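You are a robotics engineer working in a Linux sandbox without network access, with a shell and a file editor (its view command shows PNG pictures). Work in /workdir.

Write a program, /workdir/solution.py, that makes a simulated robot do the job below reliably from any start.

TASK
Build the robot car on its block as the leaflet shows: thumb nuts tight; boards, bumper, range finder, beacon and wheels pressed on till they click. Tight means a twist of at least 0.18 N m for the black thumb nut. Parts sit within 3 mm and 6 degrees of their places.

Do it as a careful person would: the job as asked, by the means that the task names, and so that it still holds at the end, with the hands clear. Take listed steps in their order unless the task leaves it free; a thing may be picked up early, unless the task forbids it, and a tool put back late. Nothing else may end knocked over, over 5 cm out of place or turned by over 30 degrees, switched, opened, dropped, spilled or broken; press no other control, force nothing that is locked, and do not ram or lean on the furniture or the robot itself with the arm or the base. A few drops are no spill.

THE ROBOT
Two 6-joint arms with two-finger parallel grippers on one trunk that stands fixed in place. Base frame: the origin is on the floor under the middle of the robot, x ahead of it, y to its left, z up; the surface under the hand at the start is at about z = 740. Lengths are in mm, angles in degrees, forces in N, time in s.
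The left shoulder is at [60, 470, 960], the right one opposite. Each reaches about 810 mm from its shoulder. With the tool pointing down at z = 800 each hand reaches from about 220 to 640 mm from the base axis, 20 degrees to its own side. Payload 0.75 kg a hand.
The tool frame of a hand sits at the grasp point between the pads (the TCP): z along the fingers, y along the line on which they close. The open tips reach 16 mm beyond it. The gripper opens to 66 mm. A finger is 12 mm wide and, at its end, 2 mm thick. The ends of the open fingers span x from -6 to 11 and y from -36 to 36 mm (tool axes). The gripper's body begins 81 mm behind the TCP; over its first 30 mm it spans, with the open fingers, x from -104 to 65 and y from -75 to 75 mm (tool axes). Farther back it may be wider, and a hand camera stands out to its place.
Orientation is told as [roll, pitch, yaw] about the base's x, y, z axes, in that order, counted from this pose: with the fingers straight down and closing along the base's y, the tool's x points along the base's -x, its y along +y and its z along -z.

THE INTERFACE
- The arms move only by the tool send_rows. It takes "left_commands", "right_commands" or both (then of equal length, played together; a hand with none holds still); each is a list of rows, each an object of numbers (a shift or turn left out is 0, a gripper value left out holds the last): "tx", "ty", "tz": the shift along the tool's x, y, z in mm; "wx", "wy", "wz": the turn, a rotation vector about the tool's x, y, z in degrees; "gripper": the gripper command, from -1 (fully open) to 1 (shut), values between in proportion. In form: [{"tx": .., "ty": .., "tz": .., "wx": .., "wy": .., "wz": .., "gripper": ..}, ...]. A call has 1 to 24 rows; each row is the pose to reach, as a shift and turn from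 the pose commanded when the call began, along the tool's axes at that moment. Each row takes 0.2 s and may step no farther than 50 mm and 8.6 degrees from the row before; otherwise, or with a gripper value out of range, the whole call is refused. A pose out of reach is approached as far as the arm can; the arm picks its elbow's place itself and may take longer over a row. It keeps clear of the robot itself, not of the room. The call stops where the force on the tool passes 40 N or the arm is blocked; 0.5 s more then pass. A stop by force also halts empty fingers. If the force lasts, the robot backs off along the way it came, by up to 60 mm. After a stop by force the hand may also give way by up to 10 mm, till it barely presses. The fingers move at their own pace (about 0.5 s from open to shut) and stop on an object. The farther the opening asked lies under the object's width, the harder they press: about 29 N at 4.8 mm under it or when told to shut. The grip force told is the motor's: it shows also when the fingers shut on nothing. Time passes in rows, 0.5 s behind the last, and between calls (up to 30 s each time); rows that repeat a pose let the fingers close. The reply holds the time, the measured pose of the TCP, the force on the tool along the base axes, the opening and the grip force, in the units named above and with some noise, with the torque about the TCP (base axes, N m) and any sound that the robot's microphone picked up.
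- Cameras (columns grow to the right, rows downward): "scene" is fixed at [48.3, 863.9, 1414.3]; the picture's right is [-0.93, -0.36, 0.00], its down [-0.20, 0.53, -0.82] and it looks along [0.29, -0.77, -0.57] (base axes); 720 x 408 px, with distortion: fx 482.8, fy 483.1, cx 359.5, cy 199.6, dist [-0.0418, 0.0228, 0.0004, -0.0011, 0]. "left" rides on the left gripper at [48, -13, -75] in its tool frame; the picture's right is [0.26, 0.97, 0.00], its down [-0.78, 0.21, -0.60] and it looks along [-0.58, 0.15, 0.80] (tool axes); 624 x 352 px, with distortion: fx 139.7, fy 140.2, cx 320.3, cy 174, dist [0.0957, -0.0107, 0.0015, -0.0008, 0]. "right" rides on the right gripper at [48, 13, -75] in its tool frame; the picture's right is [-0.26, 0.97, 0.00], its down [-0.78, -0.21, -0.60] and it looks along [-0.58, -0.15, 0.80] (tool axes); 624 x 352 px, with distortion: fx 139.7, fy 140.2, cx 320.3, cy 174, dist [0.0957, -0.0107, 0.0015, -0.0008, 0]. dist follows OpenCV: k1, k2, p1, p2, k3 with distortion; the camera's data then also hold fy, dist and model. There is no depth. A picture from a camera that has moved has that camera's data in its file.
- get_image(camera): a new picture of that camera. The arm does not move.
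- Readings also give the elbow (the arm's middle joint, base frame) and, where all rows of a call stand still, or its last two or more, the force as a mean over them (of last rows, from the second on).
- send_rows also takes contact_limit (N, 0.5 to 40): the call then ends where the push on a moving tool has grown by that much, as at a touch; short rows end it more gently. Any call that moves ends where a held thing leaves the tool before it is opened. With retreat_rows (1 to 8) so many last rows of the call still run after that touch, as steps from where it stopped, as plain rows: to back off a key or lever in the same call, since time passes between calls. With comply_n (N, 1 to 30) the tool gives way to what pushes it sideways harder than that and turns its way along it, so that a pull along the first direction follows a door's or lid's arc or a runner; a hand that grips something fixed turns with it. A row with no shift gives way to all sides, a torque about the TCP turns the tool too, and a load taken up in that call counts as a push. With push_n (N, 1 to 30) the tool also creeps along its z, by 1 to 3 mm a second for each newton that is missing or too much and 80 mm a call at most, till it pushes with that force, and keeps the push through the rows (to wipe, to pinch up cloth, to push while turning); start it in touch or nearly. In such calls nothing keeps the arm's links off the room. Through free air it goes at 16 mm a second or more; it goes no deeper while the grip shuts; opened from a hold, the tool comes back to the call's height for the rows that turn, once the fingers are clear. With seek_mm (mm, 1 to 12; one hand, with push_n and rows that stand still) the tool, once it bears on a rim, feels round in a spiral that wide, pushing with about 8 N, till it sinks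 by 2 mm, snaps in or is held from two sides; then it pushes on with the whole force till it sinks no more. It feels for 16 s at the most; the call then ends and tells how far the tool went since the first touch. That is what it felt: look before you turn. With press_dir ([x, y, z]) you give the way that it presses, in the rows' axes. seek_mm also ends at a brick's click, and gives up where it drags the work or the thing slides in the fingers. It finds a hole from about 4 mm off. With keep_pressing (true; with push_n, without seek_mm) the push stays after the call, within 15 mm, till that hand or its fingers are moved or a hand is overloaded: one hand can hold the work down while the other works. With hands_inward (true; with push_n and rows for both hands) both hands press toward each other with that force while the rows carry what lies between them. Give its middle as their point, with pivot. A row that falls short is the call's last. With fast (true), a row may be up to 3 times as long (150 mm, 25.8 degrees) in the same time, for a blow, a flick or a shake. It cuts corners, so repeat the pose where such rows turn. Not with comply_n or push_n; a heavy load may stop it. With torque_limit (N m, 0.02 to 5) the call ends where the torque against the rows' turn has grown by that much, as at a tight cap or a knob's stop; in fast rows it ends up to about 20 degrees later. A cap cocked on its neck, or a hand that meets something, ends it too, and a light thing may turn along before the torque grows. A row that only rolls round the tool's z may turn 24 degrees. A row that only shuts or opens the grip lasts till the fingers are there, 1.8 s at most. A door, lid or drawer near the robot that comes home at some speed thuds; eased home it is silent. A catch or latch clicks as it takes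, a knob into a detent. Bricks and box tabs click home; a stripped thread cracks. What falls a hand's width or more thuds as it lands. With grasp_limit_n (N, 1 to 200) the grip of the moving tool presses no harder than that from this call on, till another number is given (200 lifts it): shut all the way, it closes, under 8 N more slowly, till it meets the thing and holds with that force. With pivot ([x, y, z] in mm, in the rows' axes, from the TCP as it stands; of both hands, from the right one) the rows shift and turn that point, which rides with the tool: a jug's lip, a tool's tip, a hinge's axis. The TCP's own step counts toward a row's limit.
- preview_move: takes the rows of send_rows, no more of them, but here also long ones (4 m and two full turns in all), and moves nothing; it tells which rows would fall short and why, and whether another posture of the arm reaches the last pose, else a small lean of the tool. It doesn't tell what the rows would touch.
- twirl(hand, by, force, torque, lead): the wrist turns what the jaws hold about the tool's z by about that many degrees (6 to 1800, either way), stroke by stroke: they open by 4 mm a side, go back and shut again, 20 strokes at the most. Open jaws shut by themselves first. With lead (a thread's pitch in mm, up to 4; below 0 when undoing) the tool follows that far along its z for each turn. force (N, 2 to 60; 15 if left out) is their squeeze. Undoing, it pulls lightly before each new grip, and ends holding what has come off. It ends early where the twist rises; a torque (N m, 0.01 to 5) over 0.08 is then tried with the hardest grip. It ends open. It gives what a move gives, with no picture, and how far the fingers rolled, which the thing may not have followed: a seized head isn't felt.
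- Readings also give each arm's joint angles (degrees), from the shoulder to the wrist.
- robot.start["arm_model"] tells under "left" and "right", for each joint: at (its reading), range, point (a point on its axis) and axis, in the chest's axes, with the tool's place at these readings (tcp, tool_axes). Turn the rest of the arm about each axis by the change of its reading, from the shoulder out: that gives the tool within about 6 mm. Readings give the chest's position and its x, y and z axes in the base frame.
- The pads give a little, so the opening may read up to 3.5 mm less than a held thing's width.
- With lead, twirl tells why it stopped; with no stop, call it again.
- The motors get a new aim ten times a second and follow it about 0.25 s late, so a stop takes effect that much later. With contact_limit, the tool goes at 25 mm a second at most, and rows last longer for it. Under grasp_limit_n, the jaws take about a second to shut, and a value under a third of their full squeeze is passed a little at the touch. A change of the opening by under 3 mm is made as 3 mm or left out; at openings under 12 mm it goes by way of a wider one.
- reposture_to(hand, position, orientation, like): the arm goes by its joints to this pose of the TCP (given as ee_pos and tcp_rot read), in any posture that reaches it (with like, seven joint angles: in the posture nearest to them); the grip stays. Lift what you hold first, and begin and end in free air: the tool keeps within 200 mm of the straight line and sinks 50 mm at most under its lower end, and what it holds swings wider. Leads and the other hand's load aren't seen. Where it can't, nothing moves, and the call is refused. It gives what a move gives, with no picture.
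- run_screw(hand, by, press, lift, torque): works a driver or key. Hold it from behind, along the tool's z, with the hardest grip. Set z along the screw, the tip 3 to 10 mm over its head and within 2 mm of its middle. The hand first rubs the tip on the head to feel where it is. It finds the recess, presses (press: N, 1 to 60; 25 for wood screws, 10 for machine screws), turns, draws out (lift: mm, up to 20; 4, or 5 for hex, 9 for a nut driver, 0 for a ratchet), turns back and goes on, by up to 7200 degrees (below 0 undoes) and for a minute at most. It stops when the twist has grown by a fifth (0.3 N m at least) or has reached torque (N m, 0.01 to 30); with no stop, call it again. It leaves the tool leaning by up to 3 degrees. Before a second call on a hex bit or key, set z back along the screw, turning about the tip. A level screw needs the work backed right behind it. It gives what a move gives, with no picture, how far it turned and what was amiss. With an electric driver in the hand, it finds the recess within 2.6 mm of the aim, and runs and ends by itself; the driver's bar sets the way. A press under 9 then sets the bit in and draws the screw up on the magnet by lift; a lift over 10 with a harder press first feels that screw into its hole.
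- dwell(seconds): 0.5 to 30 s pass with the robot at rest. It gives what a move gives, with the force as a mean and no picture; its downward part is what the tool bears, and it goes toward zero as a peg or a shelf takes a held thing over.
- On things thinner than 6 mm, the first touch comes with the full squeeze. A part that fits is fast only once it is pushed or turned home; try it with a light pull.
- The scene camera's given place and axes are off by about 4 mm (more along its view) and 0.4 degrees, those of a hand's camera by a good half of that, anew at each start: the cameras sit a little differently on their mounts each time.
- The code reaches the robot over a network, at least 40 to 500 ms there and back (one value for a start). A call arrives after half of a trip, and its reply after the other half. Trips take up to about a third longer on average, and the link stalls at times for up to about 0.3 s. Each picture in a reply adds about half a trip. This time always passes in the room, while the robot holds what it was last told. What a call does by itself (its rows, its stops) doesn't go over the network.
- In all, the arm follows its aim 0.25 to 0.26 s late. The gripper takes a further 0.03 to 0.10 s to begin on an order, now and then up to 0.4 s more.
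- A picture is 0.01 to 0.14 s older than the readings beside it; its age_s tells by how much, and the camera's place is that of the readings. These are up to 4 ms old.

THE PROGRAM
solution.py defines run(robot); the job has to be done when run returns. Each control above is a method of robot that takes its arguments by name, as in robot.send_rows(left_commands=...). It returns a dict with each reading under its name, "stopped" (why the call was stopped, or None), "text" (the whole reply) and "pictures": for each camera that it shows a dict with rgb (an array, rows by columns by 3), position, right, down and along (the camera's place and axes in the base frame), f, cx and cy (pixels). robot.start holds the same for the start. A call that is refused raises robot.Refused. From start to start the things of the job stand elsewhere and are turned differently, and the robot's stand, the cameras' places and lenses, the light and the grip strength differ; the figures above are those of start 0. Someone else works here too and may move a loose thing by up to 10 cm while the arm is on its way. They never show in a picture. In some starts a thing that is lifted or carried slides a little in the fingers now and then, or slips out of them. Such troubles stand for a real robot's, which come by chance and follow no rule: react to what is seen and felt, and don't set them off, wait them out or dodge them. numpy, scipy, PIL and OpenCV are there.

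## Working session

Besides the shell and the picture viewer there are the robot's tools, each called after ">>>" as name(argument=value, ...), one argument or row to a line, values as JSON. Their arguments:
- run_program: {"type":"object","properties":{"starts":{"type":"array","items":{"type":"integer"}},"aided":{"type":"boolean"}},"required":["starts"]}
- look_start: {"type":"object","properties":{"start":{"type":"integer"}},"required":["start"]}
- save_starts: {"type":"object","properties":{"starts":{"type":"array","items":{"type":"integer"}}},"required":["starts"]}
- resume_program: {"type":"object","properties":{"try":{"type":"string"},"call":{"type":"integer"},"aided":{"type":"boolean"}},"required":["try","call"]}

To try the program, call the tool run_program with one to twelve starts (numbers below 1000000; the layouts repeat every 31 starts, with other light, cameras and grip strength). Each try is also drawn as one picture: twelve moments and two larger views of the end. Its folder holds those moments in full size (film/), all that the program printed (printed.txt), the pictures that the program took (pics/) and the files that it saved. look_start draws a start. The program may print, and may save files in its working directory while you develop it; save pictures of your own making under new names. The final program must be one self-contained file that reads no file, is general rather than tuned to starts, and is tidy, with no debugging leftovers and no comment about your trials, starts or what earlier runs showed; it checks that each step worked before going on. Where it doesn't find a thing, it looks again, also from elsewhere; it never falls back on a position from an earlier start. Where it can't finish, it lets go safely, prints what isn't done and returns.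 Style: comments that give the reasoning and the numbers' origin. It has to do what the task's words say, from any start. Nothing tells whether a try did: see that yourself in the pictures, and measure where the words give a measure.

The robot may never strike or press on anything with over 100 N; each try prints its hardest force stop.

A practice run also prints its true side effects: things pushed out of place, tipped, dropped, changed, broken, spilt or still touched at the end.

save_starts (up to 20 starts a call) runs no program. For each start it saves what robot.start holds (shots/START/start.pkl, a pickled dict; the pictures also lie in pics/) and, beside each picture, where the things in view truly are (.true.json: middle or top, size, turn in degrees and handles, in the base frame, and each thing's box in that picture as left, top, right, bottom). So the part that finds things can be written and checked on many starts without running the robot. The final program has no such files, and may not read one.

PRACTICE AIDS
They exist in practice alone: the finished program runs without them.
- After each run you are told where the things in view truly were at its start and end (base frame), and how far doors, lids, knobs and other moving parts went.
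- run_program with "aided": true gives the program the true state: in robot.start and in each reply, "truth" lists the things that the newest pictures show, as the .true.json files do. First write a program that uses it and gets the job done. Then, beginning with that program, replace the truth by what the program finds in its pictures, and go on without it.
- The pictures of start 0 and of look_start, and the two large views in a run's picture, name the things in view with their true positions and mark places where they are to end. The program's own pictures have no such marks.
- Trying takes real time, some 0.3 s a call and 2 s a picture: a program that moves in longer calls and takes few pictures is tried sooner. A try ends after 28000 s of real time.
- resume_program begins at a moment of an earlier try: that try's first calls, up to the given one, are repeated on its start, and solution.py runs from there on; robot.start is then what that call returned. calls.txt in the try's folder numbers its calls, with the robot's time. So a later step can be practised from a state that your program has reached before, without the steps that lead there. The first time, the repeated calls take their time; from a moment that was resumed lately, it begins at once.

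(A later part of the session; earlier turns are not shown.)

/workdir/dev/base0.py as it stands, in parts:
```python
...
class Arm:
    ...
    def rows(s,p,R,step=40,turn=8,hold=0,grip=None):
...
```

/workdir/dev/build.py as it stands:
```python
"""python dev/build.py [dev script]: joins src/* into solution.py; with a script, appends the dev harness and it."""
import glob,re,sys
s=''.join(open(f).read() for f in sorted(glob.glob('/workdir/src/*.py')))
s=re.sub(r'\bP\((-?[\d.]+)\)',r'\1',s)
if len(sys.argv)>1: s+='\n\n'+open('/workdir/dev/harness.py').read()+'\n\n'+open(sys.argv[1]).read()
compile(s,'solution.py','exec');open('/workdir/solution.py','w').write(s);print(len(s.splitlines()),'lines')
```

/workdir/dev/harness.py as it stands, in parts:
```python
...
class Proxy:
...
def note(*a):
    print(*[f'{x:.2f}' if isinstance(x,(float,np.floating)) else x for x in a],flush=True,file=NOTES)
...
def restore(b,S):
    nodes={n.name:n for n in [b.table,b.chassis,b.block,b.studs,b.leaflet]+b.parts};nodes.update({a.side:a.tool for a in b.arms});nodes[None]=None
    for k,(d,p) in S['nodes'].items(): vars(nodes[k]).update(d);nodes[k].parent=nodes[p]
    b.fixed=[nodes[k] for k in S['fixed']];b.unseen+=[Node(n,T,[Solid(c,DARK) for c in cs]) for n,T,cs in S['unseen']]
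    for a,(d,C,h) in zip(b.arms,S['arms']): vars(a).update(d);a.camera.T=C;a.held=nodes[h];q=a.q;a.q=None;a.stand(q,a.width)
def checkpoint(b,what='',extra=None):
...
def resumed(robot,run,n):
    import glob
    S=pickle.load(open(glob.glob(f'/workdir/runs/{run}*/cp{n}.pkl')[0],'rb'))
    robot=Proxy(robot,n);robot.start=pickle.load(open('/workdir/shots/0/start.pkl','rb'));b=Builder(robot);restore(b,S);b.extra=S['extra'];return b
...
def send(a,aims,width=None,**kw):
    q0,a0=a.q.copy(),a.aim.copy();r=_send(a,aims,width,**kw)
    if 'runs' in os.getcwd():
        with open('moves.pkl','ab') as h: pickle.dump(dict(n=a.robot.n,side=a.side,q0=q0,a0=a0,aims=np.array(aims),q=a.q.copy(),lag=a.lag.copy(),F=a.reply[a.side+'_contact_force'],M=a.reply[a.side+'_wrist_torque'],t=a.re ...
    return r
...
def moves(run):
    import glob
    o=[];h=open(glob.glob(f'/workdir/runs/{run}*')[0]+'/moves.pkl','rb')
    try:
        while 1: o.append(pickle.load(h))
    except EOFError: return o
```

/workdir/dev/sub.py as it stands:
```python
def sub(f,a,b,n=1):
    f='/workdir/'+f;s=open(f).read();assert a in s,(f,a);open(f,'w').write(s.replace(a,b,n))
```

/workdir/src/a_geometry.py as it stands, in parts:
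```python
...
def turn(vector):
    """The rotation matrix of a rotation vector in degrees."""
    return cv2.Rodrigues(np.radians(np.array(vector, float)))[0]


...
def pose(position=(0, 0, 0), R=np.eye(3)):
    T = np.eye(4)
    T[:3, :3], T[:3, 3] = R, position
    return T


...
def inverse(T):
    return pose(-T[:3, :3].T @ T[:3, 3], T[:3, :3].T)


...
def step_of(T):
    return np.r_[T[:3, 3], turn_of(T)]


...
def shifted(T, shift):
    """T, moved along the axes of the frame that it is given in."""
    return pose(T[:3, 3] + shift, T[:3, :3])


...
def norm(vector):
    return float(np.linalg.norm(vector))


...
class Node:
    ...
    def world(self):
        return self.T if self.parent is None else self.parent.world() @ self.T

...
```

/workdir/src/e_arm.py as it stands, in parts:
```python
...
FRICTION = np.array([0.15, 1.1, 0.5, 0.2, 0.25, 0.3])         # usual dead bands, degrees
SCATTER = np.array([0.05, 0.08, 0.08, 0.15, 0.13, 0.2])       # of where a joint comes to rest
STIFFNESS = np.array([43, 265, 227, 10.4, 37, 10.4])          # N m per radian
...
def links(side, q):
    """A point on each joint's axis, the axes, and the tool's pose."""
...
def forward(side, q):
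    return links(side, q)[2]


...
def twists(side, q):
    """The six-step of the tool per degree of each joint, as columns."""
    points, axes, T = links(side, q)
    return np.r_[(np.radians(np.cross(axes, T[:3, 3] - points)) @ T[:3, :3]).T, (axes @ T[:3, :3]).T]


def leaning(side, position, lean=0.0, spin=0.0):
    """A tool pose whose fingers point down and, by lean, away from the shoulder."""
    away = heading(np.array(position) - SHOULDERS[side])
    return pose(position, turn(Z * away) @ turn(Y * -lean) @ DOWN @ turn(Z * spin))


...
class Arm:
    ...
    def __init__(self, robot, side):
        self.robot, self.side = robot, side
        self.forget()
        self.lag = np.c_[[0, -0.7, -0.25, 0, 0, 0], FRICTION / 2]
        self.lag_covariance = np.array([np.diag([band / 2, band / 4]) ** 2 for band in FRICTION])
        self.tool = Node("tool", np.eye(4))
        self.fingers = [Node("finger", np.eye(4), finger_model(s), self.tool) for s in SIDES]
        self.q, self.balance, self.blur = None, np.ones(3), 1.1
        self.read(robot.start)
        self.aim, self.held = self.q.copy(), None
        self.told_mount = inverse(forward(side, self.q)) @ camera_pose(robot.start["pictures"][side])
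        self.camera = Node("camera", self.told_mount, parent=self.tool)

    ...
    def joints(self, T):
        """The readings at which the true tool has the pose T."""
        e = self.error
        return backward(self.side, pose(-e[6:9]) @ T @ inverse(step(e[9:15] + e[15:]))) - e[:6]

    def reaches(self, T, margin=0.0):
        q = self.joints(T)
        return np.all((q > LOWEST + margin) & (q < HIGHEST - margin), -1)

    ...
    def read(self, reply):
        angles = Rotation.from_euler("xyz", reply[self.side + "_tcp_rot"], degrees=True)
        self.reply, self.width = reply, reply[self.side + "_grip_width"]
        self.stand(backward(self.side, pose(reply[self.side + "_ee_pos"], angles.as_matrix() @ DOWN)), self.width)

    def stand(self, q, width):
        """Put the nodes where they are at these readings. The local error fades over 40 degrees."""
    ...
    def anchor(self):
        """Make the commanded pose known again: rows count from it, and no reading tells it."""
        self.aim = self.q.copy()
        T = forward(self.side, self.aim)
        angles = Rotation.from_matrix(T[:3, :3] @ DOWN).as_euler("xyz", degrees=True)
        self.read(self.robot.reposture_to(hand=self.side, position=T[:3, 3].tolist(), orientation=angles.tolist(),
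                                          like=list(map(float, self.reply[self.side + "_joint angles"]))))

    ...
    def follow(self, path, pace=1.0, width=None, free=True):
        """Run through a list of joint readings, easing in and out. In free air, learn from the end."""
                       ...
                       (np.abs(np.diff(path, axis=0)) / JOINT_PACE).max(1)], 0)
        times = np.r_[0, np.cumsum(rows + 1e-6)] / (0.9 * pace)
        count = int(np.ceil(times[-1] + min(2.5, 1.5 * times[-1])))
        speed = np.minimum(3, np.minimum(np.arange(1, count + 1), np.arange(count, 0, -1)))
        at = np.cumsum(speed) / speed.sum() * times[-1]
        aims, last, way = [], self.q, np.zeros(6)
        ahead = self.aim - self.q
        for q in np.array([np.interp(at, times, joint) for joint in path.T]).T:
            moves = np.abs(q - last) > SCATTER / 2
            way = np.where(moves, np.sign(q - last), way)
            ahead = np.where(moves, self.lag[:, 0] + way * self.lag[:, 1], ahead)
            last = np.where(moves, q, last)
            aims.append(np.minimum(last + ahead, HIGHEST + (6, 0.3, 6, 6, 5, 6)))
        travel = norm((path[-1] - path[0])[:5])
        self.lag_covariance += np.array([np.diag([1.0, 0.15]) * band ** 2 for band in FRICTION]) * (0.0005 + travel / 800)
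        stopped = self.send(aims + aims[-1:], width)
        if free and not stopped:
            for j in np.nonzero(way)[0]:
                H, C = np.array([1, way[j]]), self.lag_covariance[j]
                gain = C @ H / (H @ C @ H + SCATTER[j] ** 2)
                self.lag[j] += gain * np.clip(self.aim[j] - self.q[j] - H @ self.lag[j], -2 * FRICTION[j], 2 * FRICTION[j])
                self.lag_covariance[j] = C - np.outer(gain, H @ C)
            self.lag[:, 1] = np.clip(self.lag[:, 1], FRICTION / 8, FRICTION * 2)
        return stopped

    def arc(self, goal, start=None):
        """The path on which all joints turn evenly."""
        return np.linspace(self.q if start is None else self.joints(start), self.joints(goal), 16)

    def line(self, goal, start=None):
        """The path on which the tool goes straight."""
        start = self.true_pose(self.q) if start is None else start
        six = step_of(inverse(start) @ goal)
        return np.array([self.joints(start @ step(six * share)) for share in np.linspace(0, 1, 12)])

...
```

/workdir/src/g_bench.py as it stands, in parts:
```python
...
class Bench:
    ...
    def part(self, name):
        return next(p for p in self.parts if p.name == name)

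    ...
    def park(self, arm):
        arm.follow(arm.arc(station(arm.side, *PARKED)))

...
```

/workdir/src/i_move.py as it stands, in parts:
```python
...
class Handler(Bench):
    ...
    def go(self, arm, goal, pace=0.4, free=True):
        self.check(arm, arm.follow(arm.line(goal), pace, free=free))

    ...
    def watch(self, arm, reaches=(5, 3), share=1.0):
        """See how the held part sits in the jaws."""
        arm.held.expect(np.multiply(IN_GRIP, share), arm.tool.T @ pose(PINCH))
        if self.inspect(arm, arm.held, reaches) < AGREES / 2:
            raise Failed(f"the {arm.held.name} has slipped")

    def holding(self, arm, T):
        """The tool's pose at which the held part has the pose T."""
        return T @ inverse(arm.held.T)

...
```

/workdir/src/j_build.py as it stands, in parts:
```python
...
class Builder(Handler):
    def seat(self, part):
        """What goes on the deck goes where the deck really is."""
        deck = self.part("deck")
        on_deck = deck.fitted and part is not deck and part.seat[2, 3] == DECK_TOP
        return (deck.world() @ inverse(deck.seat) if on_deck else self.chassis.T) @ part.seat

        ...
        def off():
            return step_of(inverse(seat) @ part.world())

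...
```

```bash
cd /workdir && python - <<'E'
exec(open('dev/lib.py').read())
M=moves('019');rows=[]
for m in M:
    P_,A,T=links(m['side'],m['q']);tau=np.einsum('ij,ij->i',A,np.cross(T[:3,3]-P_,m['F'])/1000+m['M'])
    e=m['aims'][-1]-m['q'];et=-np.degrees(tau/STIFFNESS);cmd=m['q']+et
    d=step_of(forward(m['side'],cmd)@pose(R=forward(m['side'],m['aims'][-1])[:3,:3].T))-np.r_[forward(m['side'],m['aims'][-1])[:3,3],0,0,0]
    mv=forward(m['side'],m['aims'][-1])[:3,3]-forward(m['side'],m['a0'])[:3,3]
    rows.append(np.r_[e,et,np.sign(m['q']-m['q0']),d,mv])
R=np.array(rows)
for r in R[:16]: print('e',r[:6],'tau/K',r[6:12],'way',r[12:18].astype(int))
for j in range(6):
    for w in(-1,1):
        k=R[:,12+j]==w;print(j,w,'e %.2f±%.2f  tau/K %.2f±%.2f'%(R[k,j].mean(),R[k,j].std(),R[k,6+j].mean(),R[k,6+j].std()),end=' | ')
    print()
D=R[:,18:24];print(D.mean(0),D.std(0));print(np.corrcoef(D.T,R[:,24:].T)[:6,6:])
E
```

```text
e [-0.2  -1.8  -0.43 -0.13  0.28 -0.13] tau/K [-1.   -0.09  0.27  0.49  2.77  0.26] way [ 1 -1  1  1 -1 -1]
e [-0.13 -1.62  0.44 -0.65 -0.59  0.37] tau/K [ 0.86 -0.34 -0.62 -2.62 -3.34 -0.38] way [-1 -1 -1  1  1 -1]
e [ 0.18 -0.3  -0.52 -0.34  0.25  0.  ] tau/K [-0.82  0.53  0.47  1.59  1.08 -0.17] way [ 1  1  1 -1 -1  1]
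e [-0.09 -2.39  0.04 -0.48 -0.13  0.  ] tau/K [-4.08  0.24  1.11 -0.19  7.63 -0.33] way [-1  1  1 -1 -1  1]
e [ 0.1  -2.74  0.07 -0.36 -0.17  0.33] tau/K [-4.42  0.06  1.17 -0.56  8.64 -0.4 ] way [ 1 -1  1 -1 -1  1]
e [ 0.12 -1.15  0.46 -0.28 -0.67  0.37] tau/K [ 5.13 -0.41 -1.15  0.57 -7.39  0.15] way [ 1  1 -1  1  1 -1]
e [ 0.05 -2.44 -0.12 -0.44 -0.37 -0.05] tau/K [ 0.52 -0.79 -0.46 -3.3   0.23 -0.14] way [ 1 -1  1 -1 -1  1]
e [-0.12 -0.9  -0.08 -0.4  -0.32  0.21] tau/K [ 3.73 -0.55 -1.23 -1.17 -7.51  0.03] way [-1  1 -1  1  1 -1]
e [ 0.15 -2.72  0.14 -0.52 -0.35 -0.01] tau/K [-5.66  0.07  1.12 -2.09  8.93 -0.31] way [ 1 -1  1 -1 -1  1]
e [-0.19 -2.84  0.39 -0.59 -0.33  0.29] tau/K [-4.28 -0.06  1.   -1.36  8.29 -0.4 ] way [-1 -1  1 -1 -1  1]
e [-0.16 -2.76  0.27 -0.72 -0.41  0.56] tau/K [-4.55  0.1   1.17 -0.7   8.77 -0.11] way [-1 -1  1  1 -1 -1]
e [ 0.12 -0.31 -1.3  -0.27  0.22 -0.31] tau/K [ 3.61 -0.28 -0.95 -1.37 -6.49 -0.47] way [ 1  1 -1 -1  1  1]
e [-0.14 -0.6  -0.28 -0.26  0.12 -0.33] tau/K [ 1.49  0.31  0.09  2.91 -0.84  0.08] way [-1  1 -1  1  1 -1]
e [-0.16 -0.35 -1.22 -0.14  0.3  -0.24] tau/K [ 3.43 -0.35 -1.04 -0.3  -6.95  0.  ] way [ 1  1 -1  1  1 -1]
e [ 0.11 -2.95  0.62 -0.59 -0.45  0.52] tau/K [-4.65  0.17  1.15 -1.06  8.82 -0.32] way [ 1 -1  1 -1 -1  1]
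e [ 0.06 -2.98  0.74 -0.49 -0.68  0.58] tau/K [-4.5   0.19  1.2  -0.4   8.7  -0.24] way [ 1 -1  1 -1 -1  1]
0 -1 e -0.11±0.09  tau/K -1.64±3.69 | 0 1 e 0.05±0.11  tau/K -0.44±4.04 | 
1 -1 e -2.63±0.35  tau/K 0.02±0.22 | 1 1 e -0.75±0.48  tau/K -0.22±0.31 | 
2 -1 e -0.51±0.59  tau/K -0.91±0.40 | 2 1 e 0.15±0.35  tau/K 0.98±0.39 | 
3 -1 e -0.35±0.18  tau/K -0.79±0.98 | 3 1 e -0.29±0.19  tau/K -0.11±1.18 | 
4 -1 e -0.23±0.29  tau/K 6.31±4.62 | 4 1 e -0.07±0.34  tau/K -5.89±2.34 | 
5 -1 e 0.03±0.27  tau/K 0.11±0.18 | 5 1 e 0.08±0.22  tau/K -0.23±0.15 | 
[-16.67  -1.33 -20.54   1.63   3.22  -1.94] [54.9  28.5  22.21  3.31  7.02  8.08]
[[ 0.44 -0.17 -0.76]
 [ 0.42 -0.14 -0.76]
 [ 0.45 -0.18 -0.73]
 [-0.45  0.2   0.66]
 [-0.43  0.17  0.77]
 [ 0.45 -0.17 -0.76]]
```

```bash
cd /workdir && python - <<'E'
exec(open('dev/lib.py').read())
from scipy.optimize import least_squares
M=moves('019')[1:]
def sim(p,m):
    q=m['q0'].copy()
    for a in m['aims']: q=np.clip(q,a-p[:6]-p[6:],a-p[:6]+p[6:])
    return q
def res(p): return np.array([step_of(forward('left',sim(p,m))@pose(R=forward('left',m['q'])[:3,:3].T))-np.r_[forward('left',m['q'])[:3,3],0,0,0] for m in M])
p=least_squares(lambda p:(res(p)*(1,1,1,3,3,3)).ravel(),np.r_[0,-1.7,-.2,-.3,-.1,0,.08,.9,.3,.05,.1,.1],loss='soft_l1').x
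print(p);r=res(p);h=turn(Z*M[0]['q'][0]);r[:,:3]=r[:,:3]@h;print('radial,tang,z',r.std(0))
dq=np.array([sim(p,m)-m['q'] for m in M]);print(dq.std(0));print(np.corrcoef(dq.T))
mv=np.array([(forward('left',m['aims'][-1])[:3,3]-forward('left',m['a0'])[:3,3])@h for m in M]);print(np.corrcoef(r.T,mv.T)[:6,6:].T)
print(r[:12,:3].T);print([np.corrcoef(r[1:,k],r[:-1,k])[0,1].round(2) for k in range(6)])
E
```

```text
[-0.02 -1.87  0.15 -0.35 -0.35  0.16  0.15  0.97  0.26  0.12  0.06  0.09]
radial,tang,z [0.49 0.39 1.15 0.11 0.17 0.13]
[0.05 0.23 0.47 0.15 0.29 0.23]
[[ 1.    0.06  0.01 -0.53  0.13  0.17]
 [ 0.06  1.   -0.9   0.33  0.84 -0.59]
 [ 0.01 -0.9   1.   -0.5  -0.92  0.71]
 [-0.53  0.33 -0.5   1.    0.44 -0.64]
 [ 0.13  0.84 -0.92  0.44  1.   -0.68]
 [ 0.17 -0.59  0.71 -0.64 -0.68  1.  ]]
[[ 0.26  0.01 -0.07 -0.18 -0.03  0.07]
 [ 0.15 -0.23 -0.13  0.27 -0.11 -0.07]
 [-0.16 -0.18 -0.06 -0.16  0.03  0.01]]
[[-0.98 -0.07  0.66  0.12 -0.23  0.89  0.09  0.51 -0.24  0.35  1.17 -1.27]
 [ 0.27  0.48  0.69 -0.13  0.14 -0.76  0.19  0.17 -0.58 -0.47  0.03 -0.14]
 [-5.06 -1.8   3.27  0.52 -0.43 -0.61  0.11  0.2   0.13  0.22 -0.03 -2.69]]
[np.float64(-0.21), np.float64(0.13), np.float64(0.14), np.float64(-0.06), np.float64(0.28), np.float64(-0.01)]
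```

```bash
cd /workdir && python - <<'E'
exec(open('/workdir/dev/sub.py').read())
s=open('src/e_arm.py').read();a=s.index('        travel = norm((path[-1]');b=s.index('    def arc(self')
open('src/e_arm.py','w').write(s[:a]+'''        travel = norm((path[-1] - path[0])[:5])
        self.lag_covariance += np.diag(np.outer(FRICTION ** 2, (1.0, 0.15)).ravel()) * (0.0005 + travel / 800)
        stopped = self.send(aims + aims[-1:], width)
        if free and not stopped:
            self.learn_lag(way)
        return stopped

    def learn_lag(self, way):
        """Each joint that has moved now trails its aim by its sag and half its dead band."""
        moved = np.nonzero(way)[0]
        H = block_diag(*np.c_[np.ones(6), way])[moved]
        to_joints = np.linalg.inv(twists(self.side, self.q))[moved] * SCATTER
        S = H @ self.lag_covariance @ H.T + to_joints @ to_joints.T + np.eye(len(moved)) * 0.06 ** 2
        gain = self.lag_covariance @ H.T @ np.linalg.inv(S)
        surprise = (self.aim - self.q)[moved] - H @ self.lag.ravel()
        if surprise @ np.linalg.solve(S, surprise) < 60:          # else something was touched
            self.lag += (gain @ surprise).reshape(6, 2)
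            self.lag_covariance -= gain @ H @ self.lag_covariance
            self.lag[:, 1] = np.clip(self.lag[:, 1], FRICTION / 8, FRICTION * 2)

'''+s[b:])
sub('src/e_arm.py','SCATTER = np.array([0.05, 0.08, 0.08, 0.15, 0.13, 0.2])       # of where a joint comes to rest','SCATTER = np.array([0.45, 0.45, 0.45, 0.12, 0.12, 0.12])      # of where the tool comes to rest')
sub('src/e_arm.py','np.abs(q - last) > SCATTER / 2','np.abs(q - last) > 0.04')
sub('src/e_arm.py','np.array([np.diag([band / 2, band / 4]) ** 2 for band in FRICTION])','np.diag(np.outer(FRICTION, (0.5, 0.25)).ravel() ** 2)')
sub('src/e_arm.py','''        self.aim = self.q.copy()
        T = forward(self.side, self.aim)''','''        self.aim = self.q + self.lag[:, 0]
        T = forward(self.side, self.aim)''')
sub('dev/harness.py',"a.stand(q,a.width)","a.stand(q,a.width);a.lag_covariance=a.lag_covariance if a.lag_covariance.ndim==2 else np.diag(np.outer(FRICTION,(.5,.25)).ravel()**2)")
E
cat > tmp/x4.py <<'E'
def run(robot):
    b=resumed(robot,'018',155);part=b.parts[3];arm=b.arms[1];seat=b.extra[1]
    above=lambda h,d=(0,0,0):b.holding(arm,shifted(seat,Z*h+d));off=lambda:step_of(inverse(seat)@part.world())
    for d in ((2,0,0),(-3,0,0),(0,2,0),(0,-2,0)):
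        b.go(arm,above(part.entry+10,d));b.go(arm,above(part.entry+4,d));h=off();t=arm.reply['time']
        down=(forward('left',arm.aim)[:3,:3].T@arm.tool.T[:3,:3]).T
        arm.send([arm.aim]*2,push_n=5,seek_mm=5,press_dir=(arm.tool.T[:3,:3].T@-Z).tolist())
        note(d,h[:3],off(),arm.reply['time']-t,arm.reply['stopped'],[l for l in arm.reply['text'].split('\n') if not l.startswith(('left_','right_','chest','time','left joints'))])
        arm.anchor();note(off());b.go(arm,above(part.entry+10,-off()[:3]*(1,1,0)));b.watch(arm)
E
python dev/build.py tmp/x4.py
```

```text
1722 lines
```

>>> resume_program(
  try="018_start0",
  call=155,
)

```text
start 0: the program ran to its end; ended at 456 s after 24 calls; force stops 0; side effects: kc clamp is still touched; picture: runs/020_start0/film.png
truly, at the start (base frame, mm): drive motor middle [639.0, 153.0, 751.0], turned 177.0 degrees; drive motor middle [642.0, -96.0, 751.0], turned 15.0 degrees; motor clamp middle [462.0, 391.0, 749.0], turned 33.0 degrees; cell pack middle [495.0, 210.0, 755.0], turned -124.0 degrees; short spacer middle [257.0, 252.0, 746.0], turned 70.0 degrees; long spacer middle [313.0, 29.0, 760.0], turned 120.0 degrees; car deck middle [513.0, -357.0, 771.0], turned -94.0 degrees; purple battery middle [457.0, 310.0, 763.0], turned -150.0 degrees; kit wheel middle [622.0, 246.0, 773.0], turned 86.0 degrees; kit wheel middle [579.0, -195.0, 773.0], turned 79.0 degrees; driver board middle [492.0, 471.0, 755.0], turned -84.0 degrees; bumper middle [604.0, 332.0, 750.0], turned 68.0 degrees; black thumb nut middle [251.0, -74.0, 747.0], turned -42.0 degrees; black thumb nut middle [498.0, -39.0, 747.0], turned 72.0 degrees; kit breadboard middle [478.0, -126.0, 745.0], turned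 -87.0 degrees; controller board middle [468.0, -232.0, 750.0], turned -30.0 degrees
truly, at the end (base frame, mm): drive motor middle [570.0, 95.0, 795.0], turned 150.0 degrees; drive motor middle [570.0, 5.0, 795.0], turned 29.0 degrees; motor clamp middle [595.0, 47.0, 860.0], turned -90.0 degrees; cell pack middle [517.0, 51.0, 799.0], turned 90.0 degrees; short spacer middle [257.0, 252.0, 746.0], turned 70.0 degrees; long spacer middle [313.0, 29.0, 760.0], turned 120.0 degrees; car deck middle [513.0, -357.0, 771.0], turned -94.0 degrees; purple battery middle [457.0, 310.0, 763.0], turned -150.0 degrees; kit wheel middle [622.0, 246.0, 773.0], turned 86.0 degrees; kit wheel middle [579.0, -195.0, 773.0], turned 79.0 degrees; driver board middle [492.0, 471.0, 755.0], turned -84.0 degrees; bumper middle [604.0, 332.0, 750.0], turned 68.0 degrees; black thumb nut middle [251.0, -74.0, 747.0], turned -42.0 degrees; black thumb nut middle [498.0, -39.0, 747.0], turned 72.0 degrees; kit breadboard middle [478.0, -126.0, 745.0], turned -87.0 degrees; controller board middle [468.0, -232.0, 750.0], turned -30.0 degrees
```

```bash
cd /workdir && cat runs/020*/notes.txt | cut -c1-400
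```

```text
(2, 0, 0) [-0.66 -1.83 39.63] [ 2.01 -0.93 -2.11  1.79  0.74  4.4 ] 20.40 None ['the left tool went since the first touch: [-4.4, 1.9, -1.0]']
[ 1.89 -0.81 -1.98  1.89  0.81  4.58]
  #161 see 0.36/257 chass 0.49 tool [0.2 -0.8 0.3 0.0 0.0 -0.0] part [0.4 0.1 -0.1 -1.2 0.3 -0.7]
(-3, 0, 0) [ 2.67 -0.03 43.27] [ 1.41 -0.13 -1.33  2.65  2.03  1.71] 15.80 stopped in row 2 (left hand): it sank and bears again, or is held from two sides; the commanded pose is now the measured one ['the left tool went since the first touch: [-4.9, 2.3, -40.9]', 'stopped in row 2 (left hand): it sank and bears again, or is held from two sides; the commanded pose is now the measured one']
[ 1.63 -0.33 -1.32  2.63  1.88  1.77]
  #167 see 0.34/244 chass 0.49 tool [0.1 -0.6 0.2 0.0 0.0 -0.0] part [-0.0 0.1 -0.3 -1.5 0.1 -0.1]
(0, 2, 0) [-1.06 -1.53 46.57] [ 0.64 -0.69 23.8   0.57 -0.21 -0.09] 10.80 stopped in row 2 (left hand): it sank and bears again, or is held from two sides; the commanded pose is now the measured one ['the left tool went since the first touch: [-2.7, -0.8, -15.4]', 'stopped in row 2 (left hand): it sank and bears again, or is held from two sides; the commanded pose is now the measured one']
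[ 0.48 -0.66 23.06  0.69  0.01 -0.17]
  #173 see 0.38/241 chass 0.47 tool [0.2 0.2 0.0 -0.0 0.0 -0.0] part [-0.0 0.0 0.1 0.1 0.1 -0.1]
(0, -2, 0) [-2.32  1.94 48.01] [-8.09  3.82 39.35  2.07  1.27  1.66] 18.60 None ['the left tool went since the first touch: [2.8, 0.6, -0.5]']
[-7.41  3.93 39.55  2.07  1.27  1.67]
  #179 see 0.33/253 chass 0.51 tool [0.1 0.2 -0.1 -0.0 -0.0 0.0] part [-0.0 -0.0 0.1 0.3 0.1 -0.0]
```

```bash
cd /workdir && cat > tmp/x4.py <<'E'
def run(robot):
    b=resumed(robot,'018',155);part=b.parts[3];arm=b.arms[1];seat=b.extra[1]
    above=lambda h,d=(0,0,0):b.holding(arm,shifted(seat,Z*h+d));off=lambda:np.r_[part.world()[:3,3]-seat[:3,3]]
    out=turn(Z*arm.q[0])
    for depth,amp in ((4,(2.5,5)),(7,(3,8))):
      for d in ((2,0,0),(-2,0,0),(0,2,0),(0,-2,0),(1.2,1.2,0),(-1.2,-1.2,0)):
        d=np.add(d,(-1,.5,0))
        b.go(arm,above(part.entry+11,d));b.go(arm,above(part.entry+5,d));h=off()
        b.go(arm,above(part.entry-depth,d),.1,False);o=[off()]
        for half in (0,1):
            if off()[2]<part.entry-2.5: break
            t=(np.arange(20)+1+20*half)/40
            path=[arm.joints(above(part.entry-depth,d+out@(amp[0]*s*np.cos(s*8*np.pi),amp[1]*s*np.sin(s*8*np.pi),0))) for s in t]
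            q=np.array(path);way=np.sign(np.diff(np.vstack([q[0],q]),axis=0));way[:,1]=1
            arm.send(list(q+arm.lag[:,0]+way*arm.lag[:,1]));o.append(off())
        note(depth,h,*o,'IN' if off()[2]<part.entry-2.5 else '')
E
python dev/build.py tmp/x4.py
```

```text
1729 lines
```

>>> resume_program(
  try="018_start0",
  call=155,
)

```text
start 0: the program ran to its end; ended at 514 s after 53 calls; force stops 0; side effects: kc clamp is still touched; picture: runs/021_start0/film.png
truly, at the start (base frame, mm): drive motor middle [639.0, 153.0, 751.0], turned 177.0 degrees; drive motor middle [642.0, -96.0, 751.0], turned 15.0 degrees; motor clamp middle [462.0, 391.0, 749.0], turned 33.0 degrees; cell pack middle [495.0, 210.0, 755.0], turned -124.0 degrees; short spacer middle [257.0, 252.0, 746.0], turned 70.0 degrees; long spacer middle [313.0, 29.0, 760.0], turned 120.0 degrees; car deck middle [513.0, -357.0, 771.0], turned -94.0 degrees; purple battery middle [457.0, 310.0, 763.0], turned -150.0 degrees; kit wheel middle [622.0, 246.0, 773.0], turned 86.0 degrees; kit wheel middle [579.0, -195.0, 773.0], turned 79.0 degrees; driver board middle [492.0, 471.0, 755.0], turned -84.0 degrees; bumper middle [604.0, 332.0, 750.0], turned 68.0 degrees; black thumb nut middle [251.0, -74.0, 747.0], turned -42.0 degrees; black thumb nut middle [498.0, -39.0, 747.0], turned 72.0 degrees; kit breadboard middle [478.0, -126.0, 745.0], turned -87.0 degrees; controller board middle [468.0, -232.0, 750.0], turned -30.0 degrees
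truly, at the end (base frame, mm): drive motor middle [569.0, 96.0, 795.0], turned 138.0 degrees; drive motor middle [569.0, 6.0, 795.0], turned 36.0 degrees; motor clamp middle [587.0, 45.0, 851.0], turned -91.0 degrees; cell pack middle [516.0, 51.0, 799.0], turned 90.0 degrees; short spacer middle [257.0, 252.0, 746.0], turned 70.0 degrees; long spacer middle [313.0, 29.0, 760.0], turned 120.0 degrees; car deck middle [513.0, -357.0, 771.0], turned -94.0 degrees; purple battery middle [457.0, 310.0, 763.0], turned -150.0 degrees; kit wheel middle [622.0, 246.0, 773.0], turned 86.0 degrees; kit wheel middle [579.0, -195.0, 773.0], turned 79.0 degrees; driver board middle [492.0, 471.0, 755.0], turned -84.0 degrees; bumper middle [604.0, 332.0, 750.0], turned 68.0 degrees; black thumb nut middle [251.0, -74.0, 747.0], turned -42.0 degrees; black thumb nut middle [498.0, -39.0, 747.0], turned 72.0 degrees; kit breadboard middle [478.0, -126.0, 745.0], turned -87.0 degrees; controller board middle [468.0, -232.0, 750.0], turned -30.0 degrees
```

```bash
cd /workdir && cat runs/021*/notes.txt | cut -c1-400
```

```text
4 [ 2.93  0.44 43.54] [-1.25  0.68 32.37] IN
4 [-2.78  1.41 39.53] [-3.61  0.76 39.14] [-2.32  1.07 37.57] [-1.89 -0.39 37.45] IN
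4 [-1.84  3.36 45.88] [-1.74  2.1  39.24] [-0.85  1.2  39.77] [-0.34  0.06 38.37] 
4 [-0.29 -1.37 44.76] [-0.98 -2.41 41.77] [-0.14 -2.84 41.62] [ 0.81 -4.41 40.94] 
4 [-1.16  2.14 47.56] [ 2.07  0.74 46.  ] [ 0.9   0.44 41.3 ] [ 3.69  0.75 41.3 ] 
4 [-1.19 -1.2  49.47] [-2.32 -0.85 39.57] [-0.82 -1.   38.39] [-0.02 -1.31 37.97] 
7 [ 2.   0.9 50.8] [ 2.02  0.1  39.25] [ 2.62 -1.12 39.28] [ 2.66 -3.31 39.18] 
7 [-2.28  0.21 48.29] [-2.47 -0.17 39.07] [-1.46  0.92 32.08] IN
7 [-1.36  2.9  46.02] [-1.04  1.17 35.16] IN
7 [-2.48 -0.72 41.37] [ 0.55 -2.72 39.31] [ 0.8  -3.32 39.46] [ 0.48 -6.71 39.33] 
7 [ 0.6   1.6  47.46] [-0.8   1.13 33.85] IN
7 [-3.3  -1.05 42.98] [-2.23 -2.02 39.44] [-0.56 -3.55 39.38] [-0.39 -4.97 39.37] 
```

```bash
cd /workdir && python - <<'E'
exec(open('dev/lib.py').read())
for m in moves('021')[:34]:
    A=m['aims'][-1];print(f"{len(m['aims']):2d} dz {forward('left',m['q'])[2,3]-forward('left',m['q0'])[2,3]:5.1f}",' | '.join(f"da {A[j]-m['a0'][j]:5.2f} dq {m['q'][j]-m['q0'][j]:5.2f} e {A[j]-m['q'][j]:5.2f} lag {m['lag'][j,0]:5.2f} {m['lag'][j,1]:4.2f}" for j in (1,2)), m['lag'][[3,4]].ravel())
E
```

```text
 2 dz  -2.4 da  0.24 dq -0.47 e -1.34 lag -1.23 0.45 | da -0.58 dq  1.24 e  0.19 lag  0.43 0.60 [-0.09  0.21 -0.35  0.11]
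 3 dz  -6.2 da  1.22 dq  1.10 e -1.22 lag -1.23 0.45 | da -0.80 dq -0.93 e  0.32 lag  0.31 0.57 [-0.13  0.2  -0.33  0.1 ]
 6 dz -11.2 da  0.25 dq -0.05 e -0.91 lag -1.40 0.31 | da  1.81 dq  2.15 e -0.02 lag  0.49 0.42 [-0.15  0.2  -0.26  0.08]
 5 dz   1.4 da -3.08 dq -1.04 e -2.95 lag -1.40 0.31 | da  1.98 dq  1.60 e  0.36 lag  0.49 0.42 [-0.15  0.2  -0.26  0.08]
 3 dz   5.7 da  0.36 dq -0.31 e -2.28 lag -1.40 0.31 | da -0.39 dq -0.25 e  0.22 lag  0.49 0.42 [-0.15  0.2  -0.26  0.08]
 4 dz  -0.6 da  0.00 dq -0.60 e -1.68 lag -1.64 0.44 | da  1.55 dq  1.49 e  0.28 lag  0.55 0.51 [-0.15  0.21 -0.24  0.08]
20 dz  -1.4 da  1.60 dq  0.61 e -0.69 lag -1.64 0.44 | da -2.01 dq -1.05 e -0.68 lag  0.55 0.51 [-0.15  0.21 -0.24  0.08]
20 dz  -0.1 da  0.52 dq  0.45 e -0.61 lag -1.64 0.44 | da -1.04 dq -0.87 e -0.86 lag  0.55 0.51 [-0.15  0.21 -0.24  0.08]
 4 dz   6.7 da -2.50 dq -0.88 e -2.24 lag -1.64 0.44 | da  0.33 dq  0.31 e -0.84 lag  0.55 0.51 [-0.15  0.21 -0.24  0.08]
 2 dz   1.8 da  1.05 dq -0.05 e -1.14 lag -1.91 0.52 | da  0.38 dq -0.21 e -0.25 lag  0.51 0.54 [-0.18  0.18 -0.17  0.11]
 6 dz  -7.1 da  0.72 dq  0.33 e -0.75 lag -1.81 0.55 | da  1.59 dq  1.05 e  0.29 lag  0.44 0.57 [-0.2   0.18 -0.2   0.07]
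20 dz   0.9 da  0.52 dq  0.36 e -0.59 lag -1.81 0.55 | da -2.13 dq -1.10 e -0.75 lag  0.44 0.57 [-0.2   0.18 -0.2   0.07]
20 dz  -1.4 da  0.54 dq  0.90 e -0.95 lag -1.81 0.55 | da -1.07 dq -1.52 e -0.30 lag  0.44 0.57 [-0.2   0.18 -0.2   0.07]
 3 dz   8.3 da -2.31 dq -0.85 e -2.41 lag -1.81 0.55 | da -0.50 dq  0.02 e -0.81 lag  0.44 0.57 [-0.2   0.18 -0.2   0.07]
 2 dz  -1.9 da  1.35 dq  0.01 e -1.08 lag -1.97 0.61 | da  0.42 dq  0.49 e -0.88 lag  0.40 0.59 [-0.2   0.18 -0.17  0.08]
 6 dz  -3.1 da  0.55 dq  0.34 e -0.87 lag -1.97 0.61 | da  0.63 dq -0.03 e -0.23 lag  0.37 0.58 [-0.19  0.17 -0.12  0.06]
20 dz   0.1 da  0.55 dq  0.69 e -1.00 lag -1.97 0.61 | da -1.13 dq -1.55 e  0.20 lag  0.37 0.58 [-0.19  0.17 -0.12  0.06]
20 dz  -0.7 da  0.57 dq  0.71 e -1.14 lag -1.97 0.61 | da -1.14 dq -1.22 e  0.28 lag  0.37 0.58 [-0.19  0.17 -0.12  0.06]
 5 dz   2.8 da -3.42 dq -2.00 e -2.55 lag -1.97 0.61 | da  2.67 dq  3.26 e -0.31 lag  0.37 0.58 [-0.19  0.17 -0.12  0.06]
 2 dz   3.7 da  1.39 dq -0.32 e -0.85 lag -2.19 0.66 | da -0.71 dq  0.06 e -1.09 lag  0.17 0.41 [-0.18  0.18 -0.12  0.04]
 7 dz  -1.7 da  0.78 dq  0.33 e -0.39 lag -2.04 0.72 | da  0.52 dq -0.09 e -0.48 lag  0.08 0.42 [-0.18  0.18 -0.13  0.07]
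20 dz  -4.6 da  0.54 dq  0.84 e -0.69 lag -2.04 0.72 | da -1.10 dq -0.95 e -0.64 lag  0.08 0.42 [-0.18  0.18 -0.13  0.07]
20 dz   0.1 da  0.57 dq  1.00 e -1.13 lag -2.04 0.72 | da -1.13 dq -2.04 e  0.28 lag  0.08 0.42 [-0.18  0.18 -0.13  0.07]
 5 dz   7.4 da -3.92 dq -2.60 e -2.45 lag -2.04 0.72 | da  2.88 dq  3.59 e -0.44 lag  0.08 0.42 [-0.18  0.18 -0.13  0.07]
 3 dz   0.7 da  1.76 dq  0.11 e -0.80 lag -2.07 0.72 | da -0.44 dq -0.13 e -0.74 lag -0.05 0.35 [-0.18  0.18 -0.14  0.09]
 7 dz  -9.9 da  0.84 dq  0.26 e -0.22 lag -1.89 0.80 | da  1.22 dq  1.33 e -0.86 lag -0.05 0.32 [-0.18  0.19 -0.11  0.08]
20 dz  -1.1 da  0.52 dq  1.43 e -1.13 lag -1.89 0.80 | da -1.65 dq -2.73 e  0.23 lag -0.05 0.32 [-0.18  0.19 -0.11  0.08]
20 dz  -0.3 da  0.54 dq  0.50 e -1.08 lag -1.89 0.80 | da -1.08 dq -1.01 e  0.15 lag -0.05 0.32 [-0.18  0.19 -0.11  0.08]
 4 dz  13.6 da -2.58 dq -1.25 e -2.41 lag -1.89 0.80 | da -0.94 dq  0.08 e -0.87 lag -0.05 0.32 [-0.18  0.19 -0.11  0.08]
 3 dz  -1.0 da  1.94 dq  0.28 e -0.76 lag -1.87 0.79 | da  0.00 dq -0.37 e -0.50 lag -0.05 0.31 [-0.18  0.19 -0.07  0.11]
 8 dz -11.8 da  0.99 dq  0.28 e -0.04 lag -1.72 0.86 | da  1.94 dq  1.91 e -0.46 lag -0.05 0.33 [-0.18  0.19 -0.1   0.13]
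20 dz   0.2 da  0.68 dq  1.26 e -0.63 lag -1.72 0.86 | da -2.01 dq -2.69 e  0.22 lag -0.05 0.33 [-0.18  0.19 -0.1   0.13]
20 dz  -0.1 da  0.72 dq  0.26 e -0.17 lag -1.72 0.86 | da -1.43 dq -0.44 e -0.77 lag -0.05 0.33 [-0.18  0.19 -0.1   0.13]
 6 dz   8.5 da -5.77 dq -3.43 e -2.51 lag -1.72 0.86 | da  5.23 dq  4.89 e -0.43 lag -0.05 0.33 [-0.18  0.19 -0.1   0.13]
```

```bash
cd /workdir && cat > tmp/x6.py <<'E'
def run(robot):
    robot=Proxy(robot);b=Builder(robot);rng=np.random.default_rng(1)
    for a in b.arms: a.anchor()
    for a in b.arms: b.park(a)
    for a in b.arms:
        s=1 if a.side=='right' else -1;k=0
        while k<14:
            T=leaning(a.side,(rng.uniform(280,620),s*rng.uniform(-400,50),rng.uniform(900,930)),rng.uniform(-10,55),rng.uniform(-150,150))
            if not a.reaches(T,6): continue
            k+=1;a.follow(a.arc(T));q=a.aim.copy()
            for i in range(3):
                w=rng.choice([-1,1],6) if i!=1 else -w
                a.send(list(np.linspace(a.aim,q+w*(1,1.7,1.7,1.5,1.5,1.5),6)[1:])+[q+w*(1,1.7,1.7,1.5,1.5,1.5)])
        b.park(a)
E
python dev/build.py tmp/x6.py
```

```text
1727 lines
```

>>> run_program(
  starts=[1,2,3],
)

```text
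start 1: the program ran to its end; ended at 310 s after 128 calls; force stops 0; side effects: none; picture: runs/022_start1/film.png
truly, at the start (base frame, mm): drive motor middle [597.0, 78.0, 751.0], turned 173.0 degrees; drive motor middle [595.0, -166.0, 751.0], turned -10.0 degrees; motor clamp middle [421.0, 56.0, 749.0], turned -70.0 degrees; cell pack middle [320.0, 140.0, 755.0], turned 15.0 degrees; short spacer middle [264.0, 2.0, 746.0], turned 125.0 degrees; long spacer middle [532.0, -205.0, 760.0], turned 170.0 degrees; car deck middle [465.0, -426.0, 771.0], turned -91.0 degrees; purple battery middle [361.0, 229.0, 763.0], turned -107.0 degrees; kit wheel middle [592.0, 182.0, 773.0], turned 107.0 degrees; kit wheel middle [595.0, -281.0, 773.0], turned 76.0 degrees; driver board middle [504.0, 198.0, 755.0], turned 19.0 degrees; bumper middle [358.0, -141.0, 751.0], turned -128.0 degrees; black thumb nut middle [521.0, 74.0, 747.0], turned 122.0 degrees; black thumb nut middle [684.0, -313.0, 747.0], turned -119.0 degrees; kit breadboard middle [243.0, -217.0, 745.0], turned 14.0 degrees; controller board middle [503.0, -288.0, 750.0], turned -98.0 degrees
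truly, at the end (base frame, mm): drive motor middle [597.0, 78.0, 751.0], turned 173.0 degrees; drive motor middle [595.0, -166.0, 751.0], turned -10.0 degrees; motor clamp middle [421.0, 56.0, 749.0], turned -70.0 degrees; cell pack middle [320.0, 140.0, 755.0], turned 15.0 degrees; short spacer middle [264.0, 2.0, 746.0], turned 125.0 degrees; long spacer middle [532.0, -205.0, 760.0], turned 170.0 degrees; car deck middle [465.0, -426.0, 771.0], turned -91.0 degrees; purple battery middle [361.0, 229.0, 763.0], turned -107.0 degrees; kit wheel middle [592.0, 182.0, 773.0], turned 107.0 degrees; kit wheel middle [595.0, -281.0, 773.0], turned 76.0 degrees; driver board middle [504.0, 198.0, 755.0], turned 19.0 degrees; bumper middle [358.0, -141.0, 751.0], turned -128.0 degrees; black thumb nut middle [521.0, 74.0, 747.0], turned 122.0 degrees; black thumb nut middle [684.0, -313.0, 747.0], turned -119.0 degrees; kit breadboard middle [243.0, -217.0, 745.0], turned 14.0 degrees; controller board middle [503.0, -288.0, 750.0], turned -98.0 degrees

start 2: the program ran to its end; ended at 335 s after 128 calls; force stops 0; side effects: none; picture: runs/022_start2/film.png
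truly, at the start (base frame, mm): drive motor middle [552.0, 239.0, 751.0], turned -161.0 degrees; drive motor middle [504.0, -138.0, 751.0], turned -9.0 degrees; motor clamp middle [423.0, 495.0, 749.0], turned -68.0 degrees; cell pack middle [470.0, 284.0, 755.0], turned 76.0 degrees; short spacer middle [423.0, -44.0, 746.0], turned -148.0 degrees; long spacer middle [336.0, -78.0, 760.0], turned 138.0 degrees; car deck middle [464.0, -319.0, 771.0], turned -87.0 degrees; purple battery middle [506.0, 408.0, 763.0], turned -33.0 degrees; kit wheel middle [697.0, 245.0, 773.0], turned 67.0 degrees; kit wheel middle [596.0, -137.0, 773.0], turned 88.0 degrees; driver board middle [532.0, 489.0, 755.0], turned -14.0 degrees; bumper middle [579.0, 343.0, 750.0], turned -127.0 degrees; black thumb nut middle [539.0, 138.0, 747.0], turned 4.0 degrees; black thumb nut middle [473.0, -42.0, 747.0], turned -145.0 degrees; kit breadboard middle [570.0, -201.0, 745.0], turned -178.0 degrees; controller board middle [412.0, -128.0, 750.0], turned -83.0 degrees
truly, at the end (base frame, mm): drive motor middle [552.0, 239.0, 751.0], turned -161.0 degrees; drive motor middle [504.0, -138.0, 751.0], turned -9.0 degrees; motor clamp middle [423.0, 495.0, 749.0], turned -68.0 degrees; cell pack middle [470.0, 284.0, 755.0], turned 76.0 degrees; short spacer middle [423.0, -44.0, 746.0], turned -148.0 degrees; long spacer middle [336.0, -78.0, 760.0], turned 138.0 degrees; car deck middle [464.0, -319.0, 771.0], turned -87.0 degrees; purple battery middle [506.0, 408.0, 763.0], turned -33.0 degrees; kit wheel middle [697.0, 245.0, 773.0], turned 67.0 degrees; kit wheel middle [596.0, -137.0, 773.0], turned 88.0 degrees; driver board middle [532.0, 489.0, 755.0], turned -14.0 degrees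; bumper middle [579.0, 343.0, 750.0], turned -127.0 degrees; black thumb nut middle [539.0, 138.0, 747.0], turned 4.0 degrees; black thumb nut middle [473.0, -42.0, 747.0], turned -145.0 degrees; kit breadboard middle [570.0, -201.0, 745.0], turned -178.0 degrees; controller board middle [412.0, -128.0, 750.0], turned -83.0 degrees

start 3: the program ran to its end; ended at 336 s after 128 calls; force stops 0; side effects: none; picture: runs/022_start3/film.png
truly, at the start (base frame, mm): drive motor middle [505.0, 70.0, 751.0], turned -155.0 degrees; drive motor middle [557.0, -218.0, 751.0], turned 9.0 degrees; motor clamp middle [380.0, 217.0, 749.0], turned 165.0 degrees; cell pack middle [481.0, 251.0, 755.0], turned 69.0 degrees; short spacer middle [560.0, -130.0, 746.0], turned -157.0 degrees; long spacer middle [503.0, 173.0, 760.0], turned -116.0 degrees; car deck middle [546.0, -458.0, 771.0], turned -66.0 degrees; purple battery middle [508.0, 345.0, 763.0], turned 5.0 degrees; kit wheel middle [658.0, 139.0, 773.0], turned 77.0 degrees; kit wheel middle [603.0, -292.0, 773.0], turned 123.0 degrees; driver board middle [596.0, 214.0, 755.0], turned -36.0 degrees; bumper middle [651.0, 312.0, 750.0], turned 18.0 degrees; black thumb nut middle [605.0, 36.0, 747.0], turned -139.0 degrees; black thumb nut middle [291.0, -42.0, 747.0], turned 111.0 degrees; kit breadboard middle [313.0, -138.0, 745.0], turned 83.0 degrees; controller board middle [458.0, -274.0, 750.0], turned -117.0 degrees
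truly, at the end (base frame, mm): drive motor middle [505.0, 70.0, 751.0], turned -155.0 degrees; drive motor middle [557.0, -218.0, 751.0], turned 9.0 degrees; motor clamp middle [380.0, 217.0, 749.0], turned 165.0 degrees; cell pack middle [481.0, 251.0, 755.0], turned 69.0 degrees; short spacer middle [560.0, -130.0, 746.0], turned -157.0 degrees; long spacer middle [503.0, 173.0, 760.0], turned -116.0 degrees; car deck middle [546.0, -458.0, 771.0], turned -66.0 degrees; kit wheel middle [658.0, 139.0, 773.0], turned 77.0 degrees; kit wheel middle [603.0, -292.0, 773.0], turned 123.0 degrees; driver board middle [596.0, 214.0, 755.0], turned -36.0 degrees; bumper middle [651.0, 312.0, 750.0], turned 18.0 degrees; black thumb nut middle [605.0, 36.0, 747.0], turned -139.0 degrees; black thumb nut middle [291.0, -42.0, 747.0], turned 111.0 degrees; kit breadboard middle [313.0, -138.0, 745.0], turned 83.0 degrees; controller board middle [458.0, -274.0, 750.0], turned -117.0 degrees; range finder middle [344.0, -218.0, 749.0], turned 166.0 degrees
```

```bash
cd /workdir && cat > tmp/t6.py <<'E'
exec(open('dev/lib.py').read())
def lever(side,q):
    P_,A,T=links(side,q);c=T[:3,3]-130*T[:3,2]
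    tq=lambda p:np.einsum('ij,ij->i',A,np.cross(p-P_,-Z))/1000
    return tq(P_[2])*[0,1,0,0,0,0],tq(P_[3])*[0,1,1,0,0,0],tq(c)
for run in sys.argv[1:]:
  M=moves(run)
  for side in('right','left'):
    D=[m for m in M if m['side']==side and len(m['aims'])==6 and not m['stopped']];s=''
    for j in range(5):
        d=[m for m in D if abs(m['q'][j]-m['q0'][j])>.4 and m['q'][2]>35]
        w=np.array([np.sign(m['q'][j]-m['q0'][j]) for m in d]);e=np.array([m['aims'][-1][j]-m['q'][j] for m in d])
        L=np.array([[x[j] for x in lever(side,m['q'])] for m in d]);g=L@(.6,.55,1.0)
        A=np.c_[np.ones(len(d)),g,w,w*np.abs(g)] if j else np.c_[np.ones(len(d)),w];c=np.linalg.lstsq(A,e,rcond=None)[0]
        s+=f' |{j} {c} r{(e-A@c).std():.2f}'
        if j in(1,2): s+=f' g{g.min():.2f}..{g.max():.2f}'
    print(run[-1],side[0],s)
E
python tmp/t6.py 022_start1 022_start2 022_start3 | sed 's/  */ /g'
```

```text
1 r |0 [-0. 0.11] r0.09 |1 [-0.21 -1.05 0.21 0.69] r0.13 g0.42..1.06 |2 [ 0.4 -1.88 -0.03 0.98] r0.24 g0.40..0.48 |3 [ 0.03 69.59 0.31 -69.59] r0.16 |4 [-0.07 1.59 0.26 -5.69] r0.23
1 l |0 [-0.01 0.13] r0.08 |1 [ 0.1 -1.45 0.07 0.87] r0.16 g0.38..1.03 |2 [-0.01 -0.75 0.45 -0.17] r0.28 g0.38..0.50 |3 [ 0. 89.06 0.39 -89.06] r0.18 |4 [-0.14 -0.72 0.22 -5.75] r0.21
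2 r |0 [0.01 0.1 ] r0.08 |1 [-0.22 -1.1 0.15 0.81] r0.17 g0.42..1.06 |2 [-1.23 1.72 -0.71 2.44] r0.28 g0.39..0.47 |3 [ 0.04 -115.66 0.2 -205.28] r0.16 |4 [ 0.04 -7.58 0.12 -1.3 ] r0.23
2 l |0 [0.04 0.1 ] r0.10 |1 [-0.06 -1.23 0.19 0.63] r0.14 g0.39..1.04 |2 [-0.21 -0.25 0.23 0.02] r0.29 g0.38..0.50 |3 [-0.03 4.78 0.13 -4.78] r0.18 |4 [-0.14 1.24 0.25 -2.39] r0.25
3 r |0 [-0.01 0.1 ] r0.10 |1 [-0.48 -0.69 0.29 0.63] r0.15 g0.42..1.06 |2 [ 1.93 -5.48 -0.37 1.72] r0.23 g0.40..0.48 |3 [ -0. 39.72 0.23 -39.72] r0.18 |4 [ 0.08 -5.53 0.15 -2.29] r0.22
3 l |0 [-0.02 0.09] r0.14 |1 [ 0.03 -1.22 0.03 0.91] r0.17 g0.39..1.03 |2 [ 0.26 -1.75 -0.36 1.63] r0.25 g0.38..0.50 |3 [ -0.01 112.11 0.42 -112.11] r0.16 |4 [-0.01 -4.73 0.16 -1.75] r0.20
```

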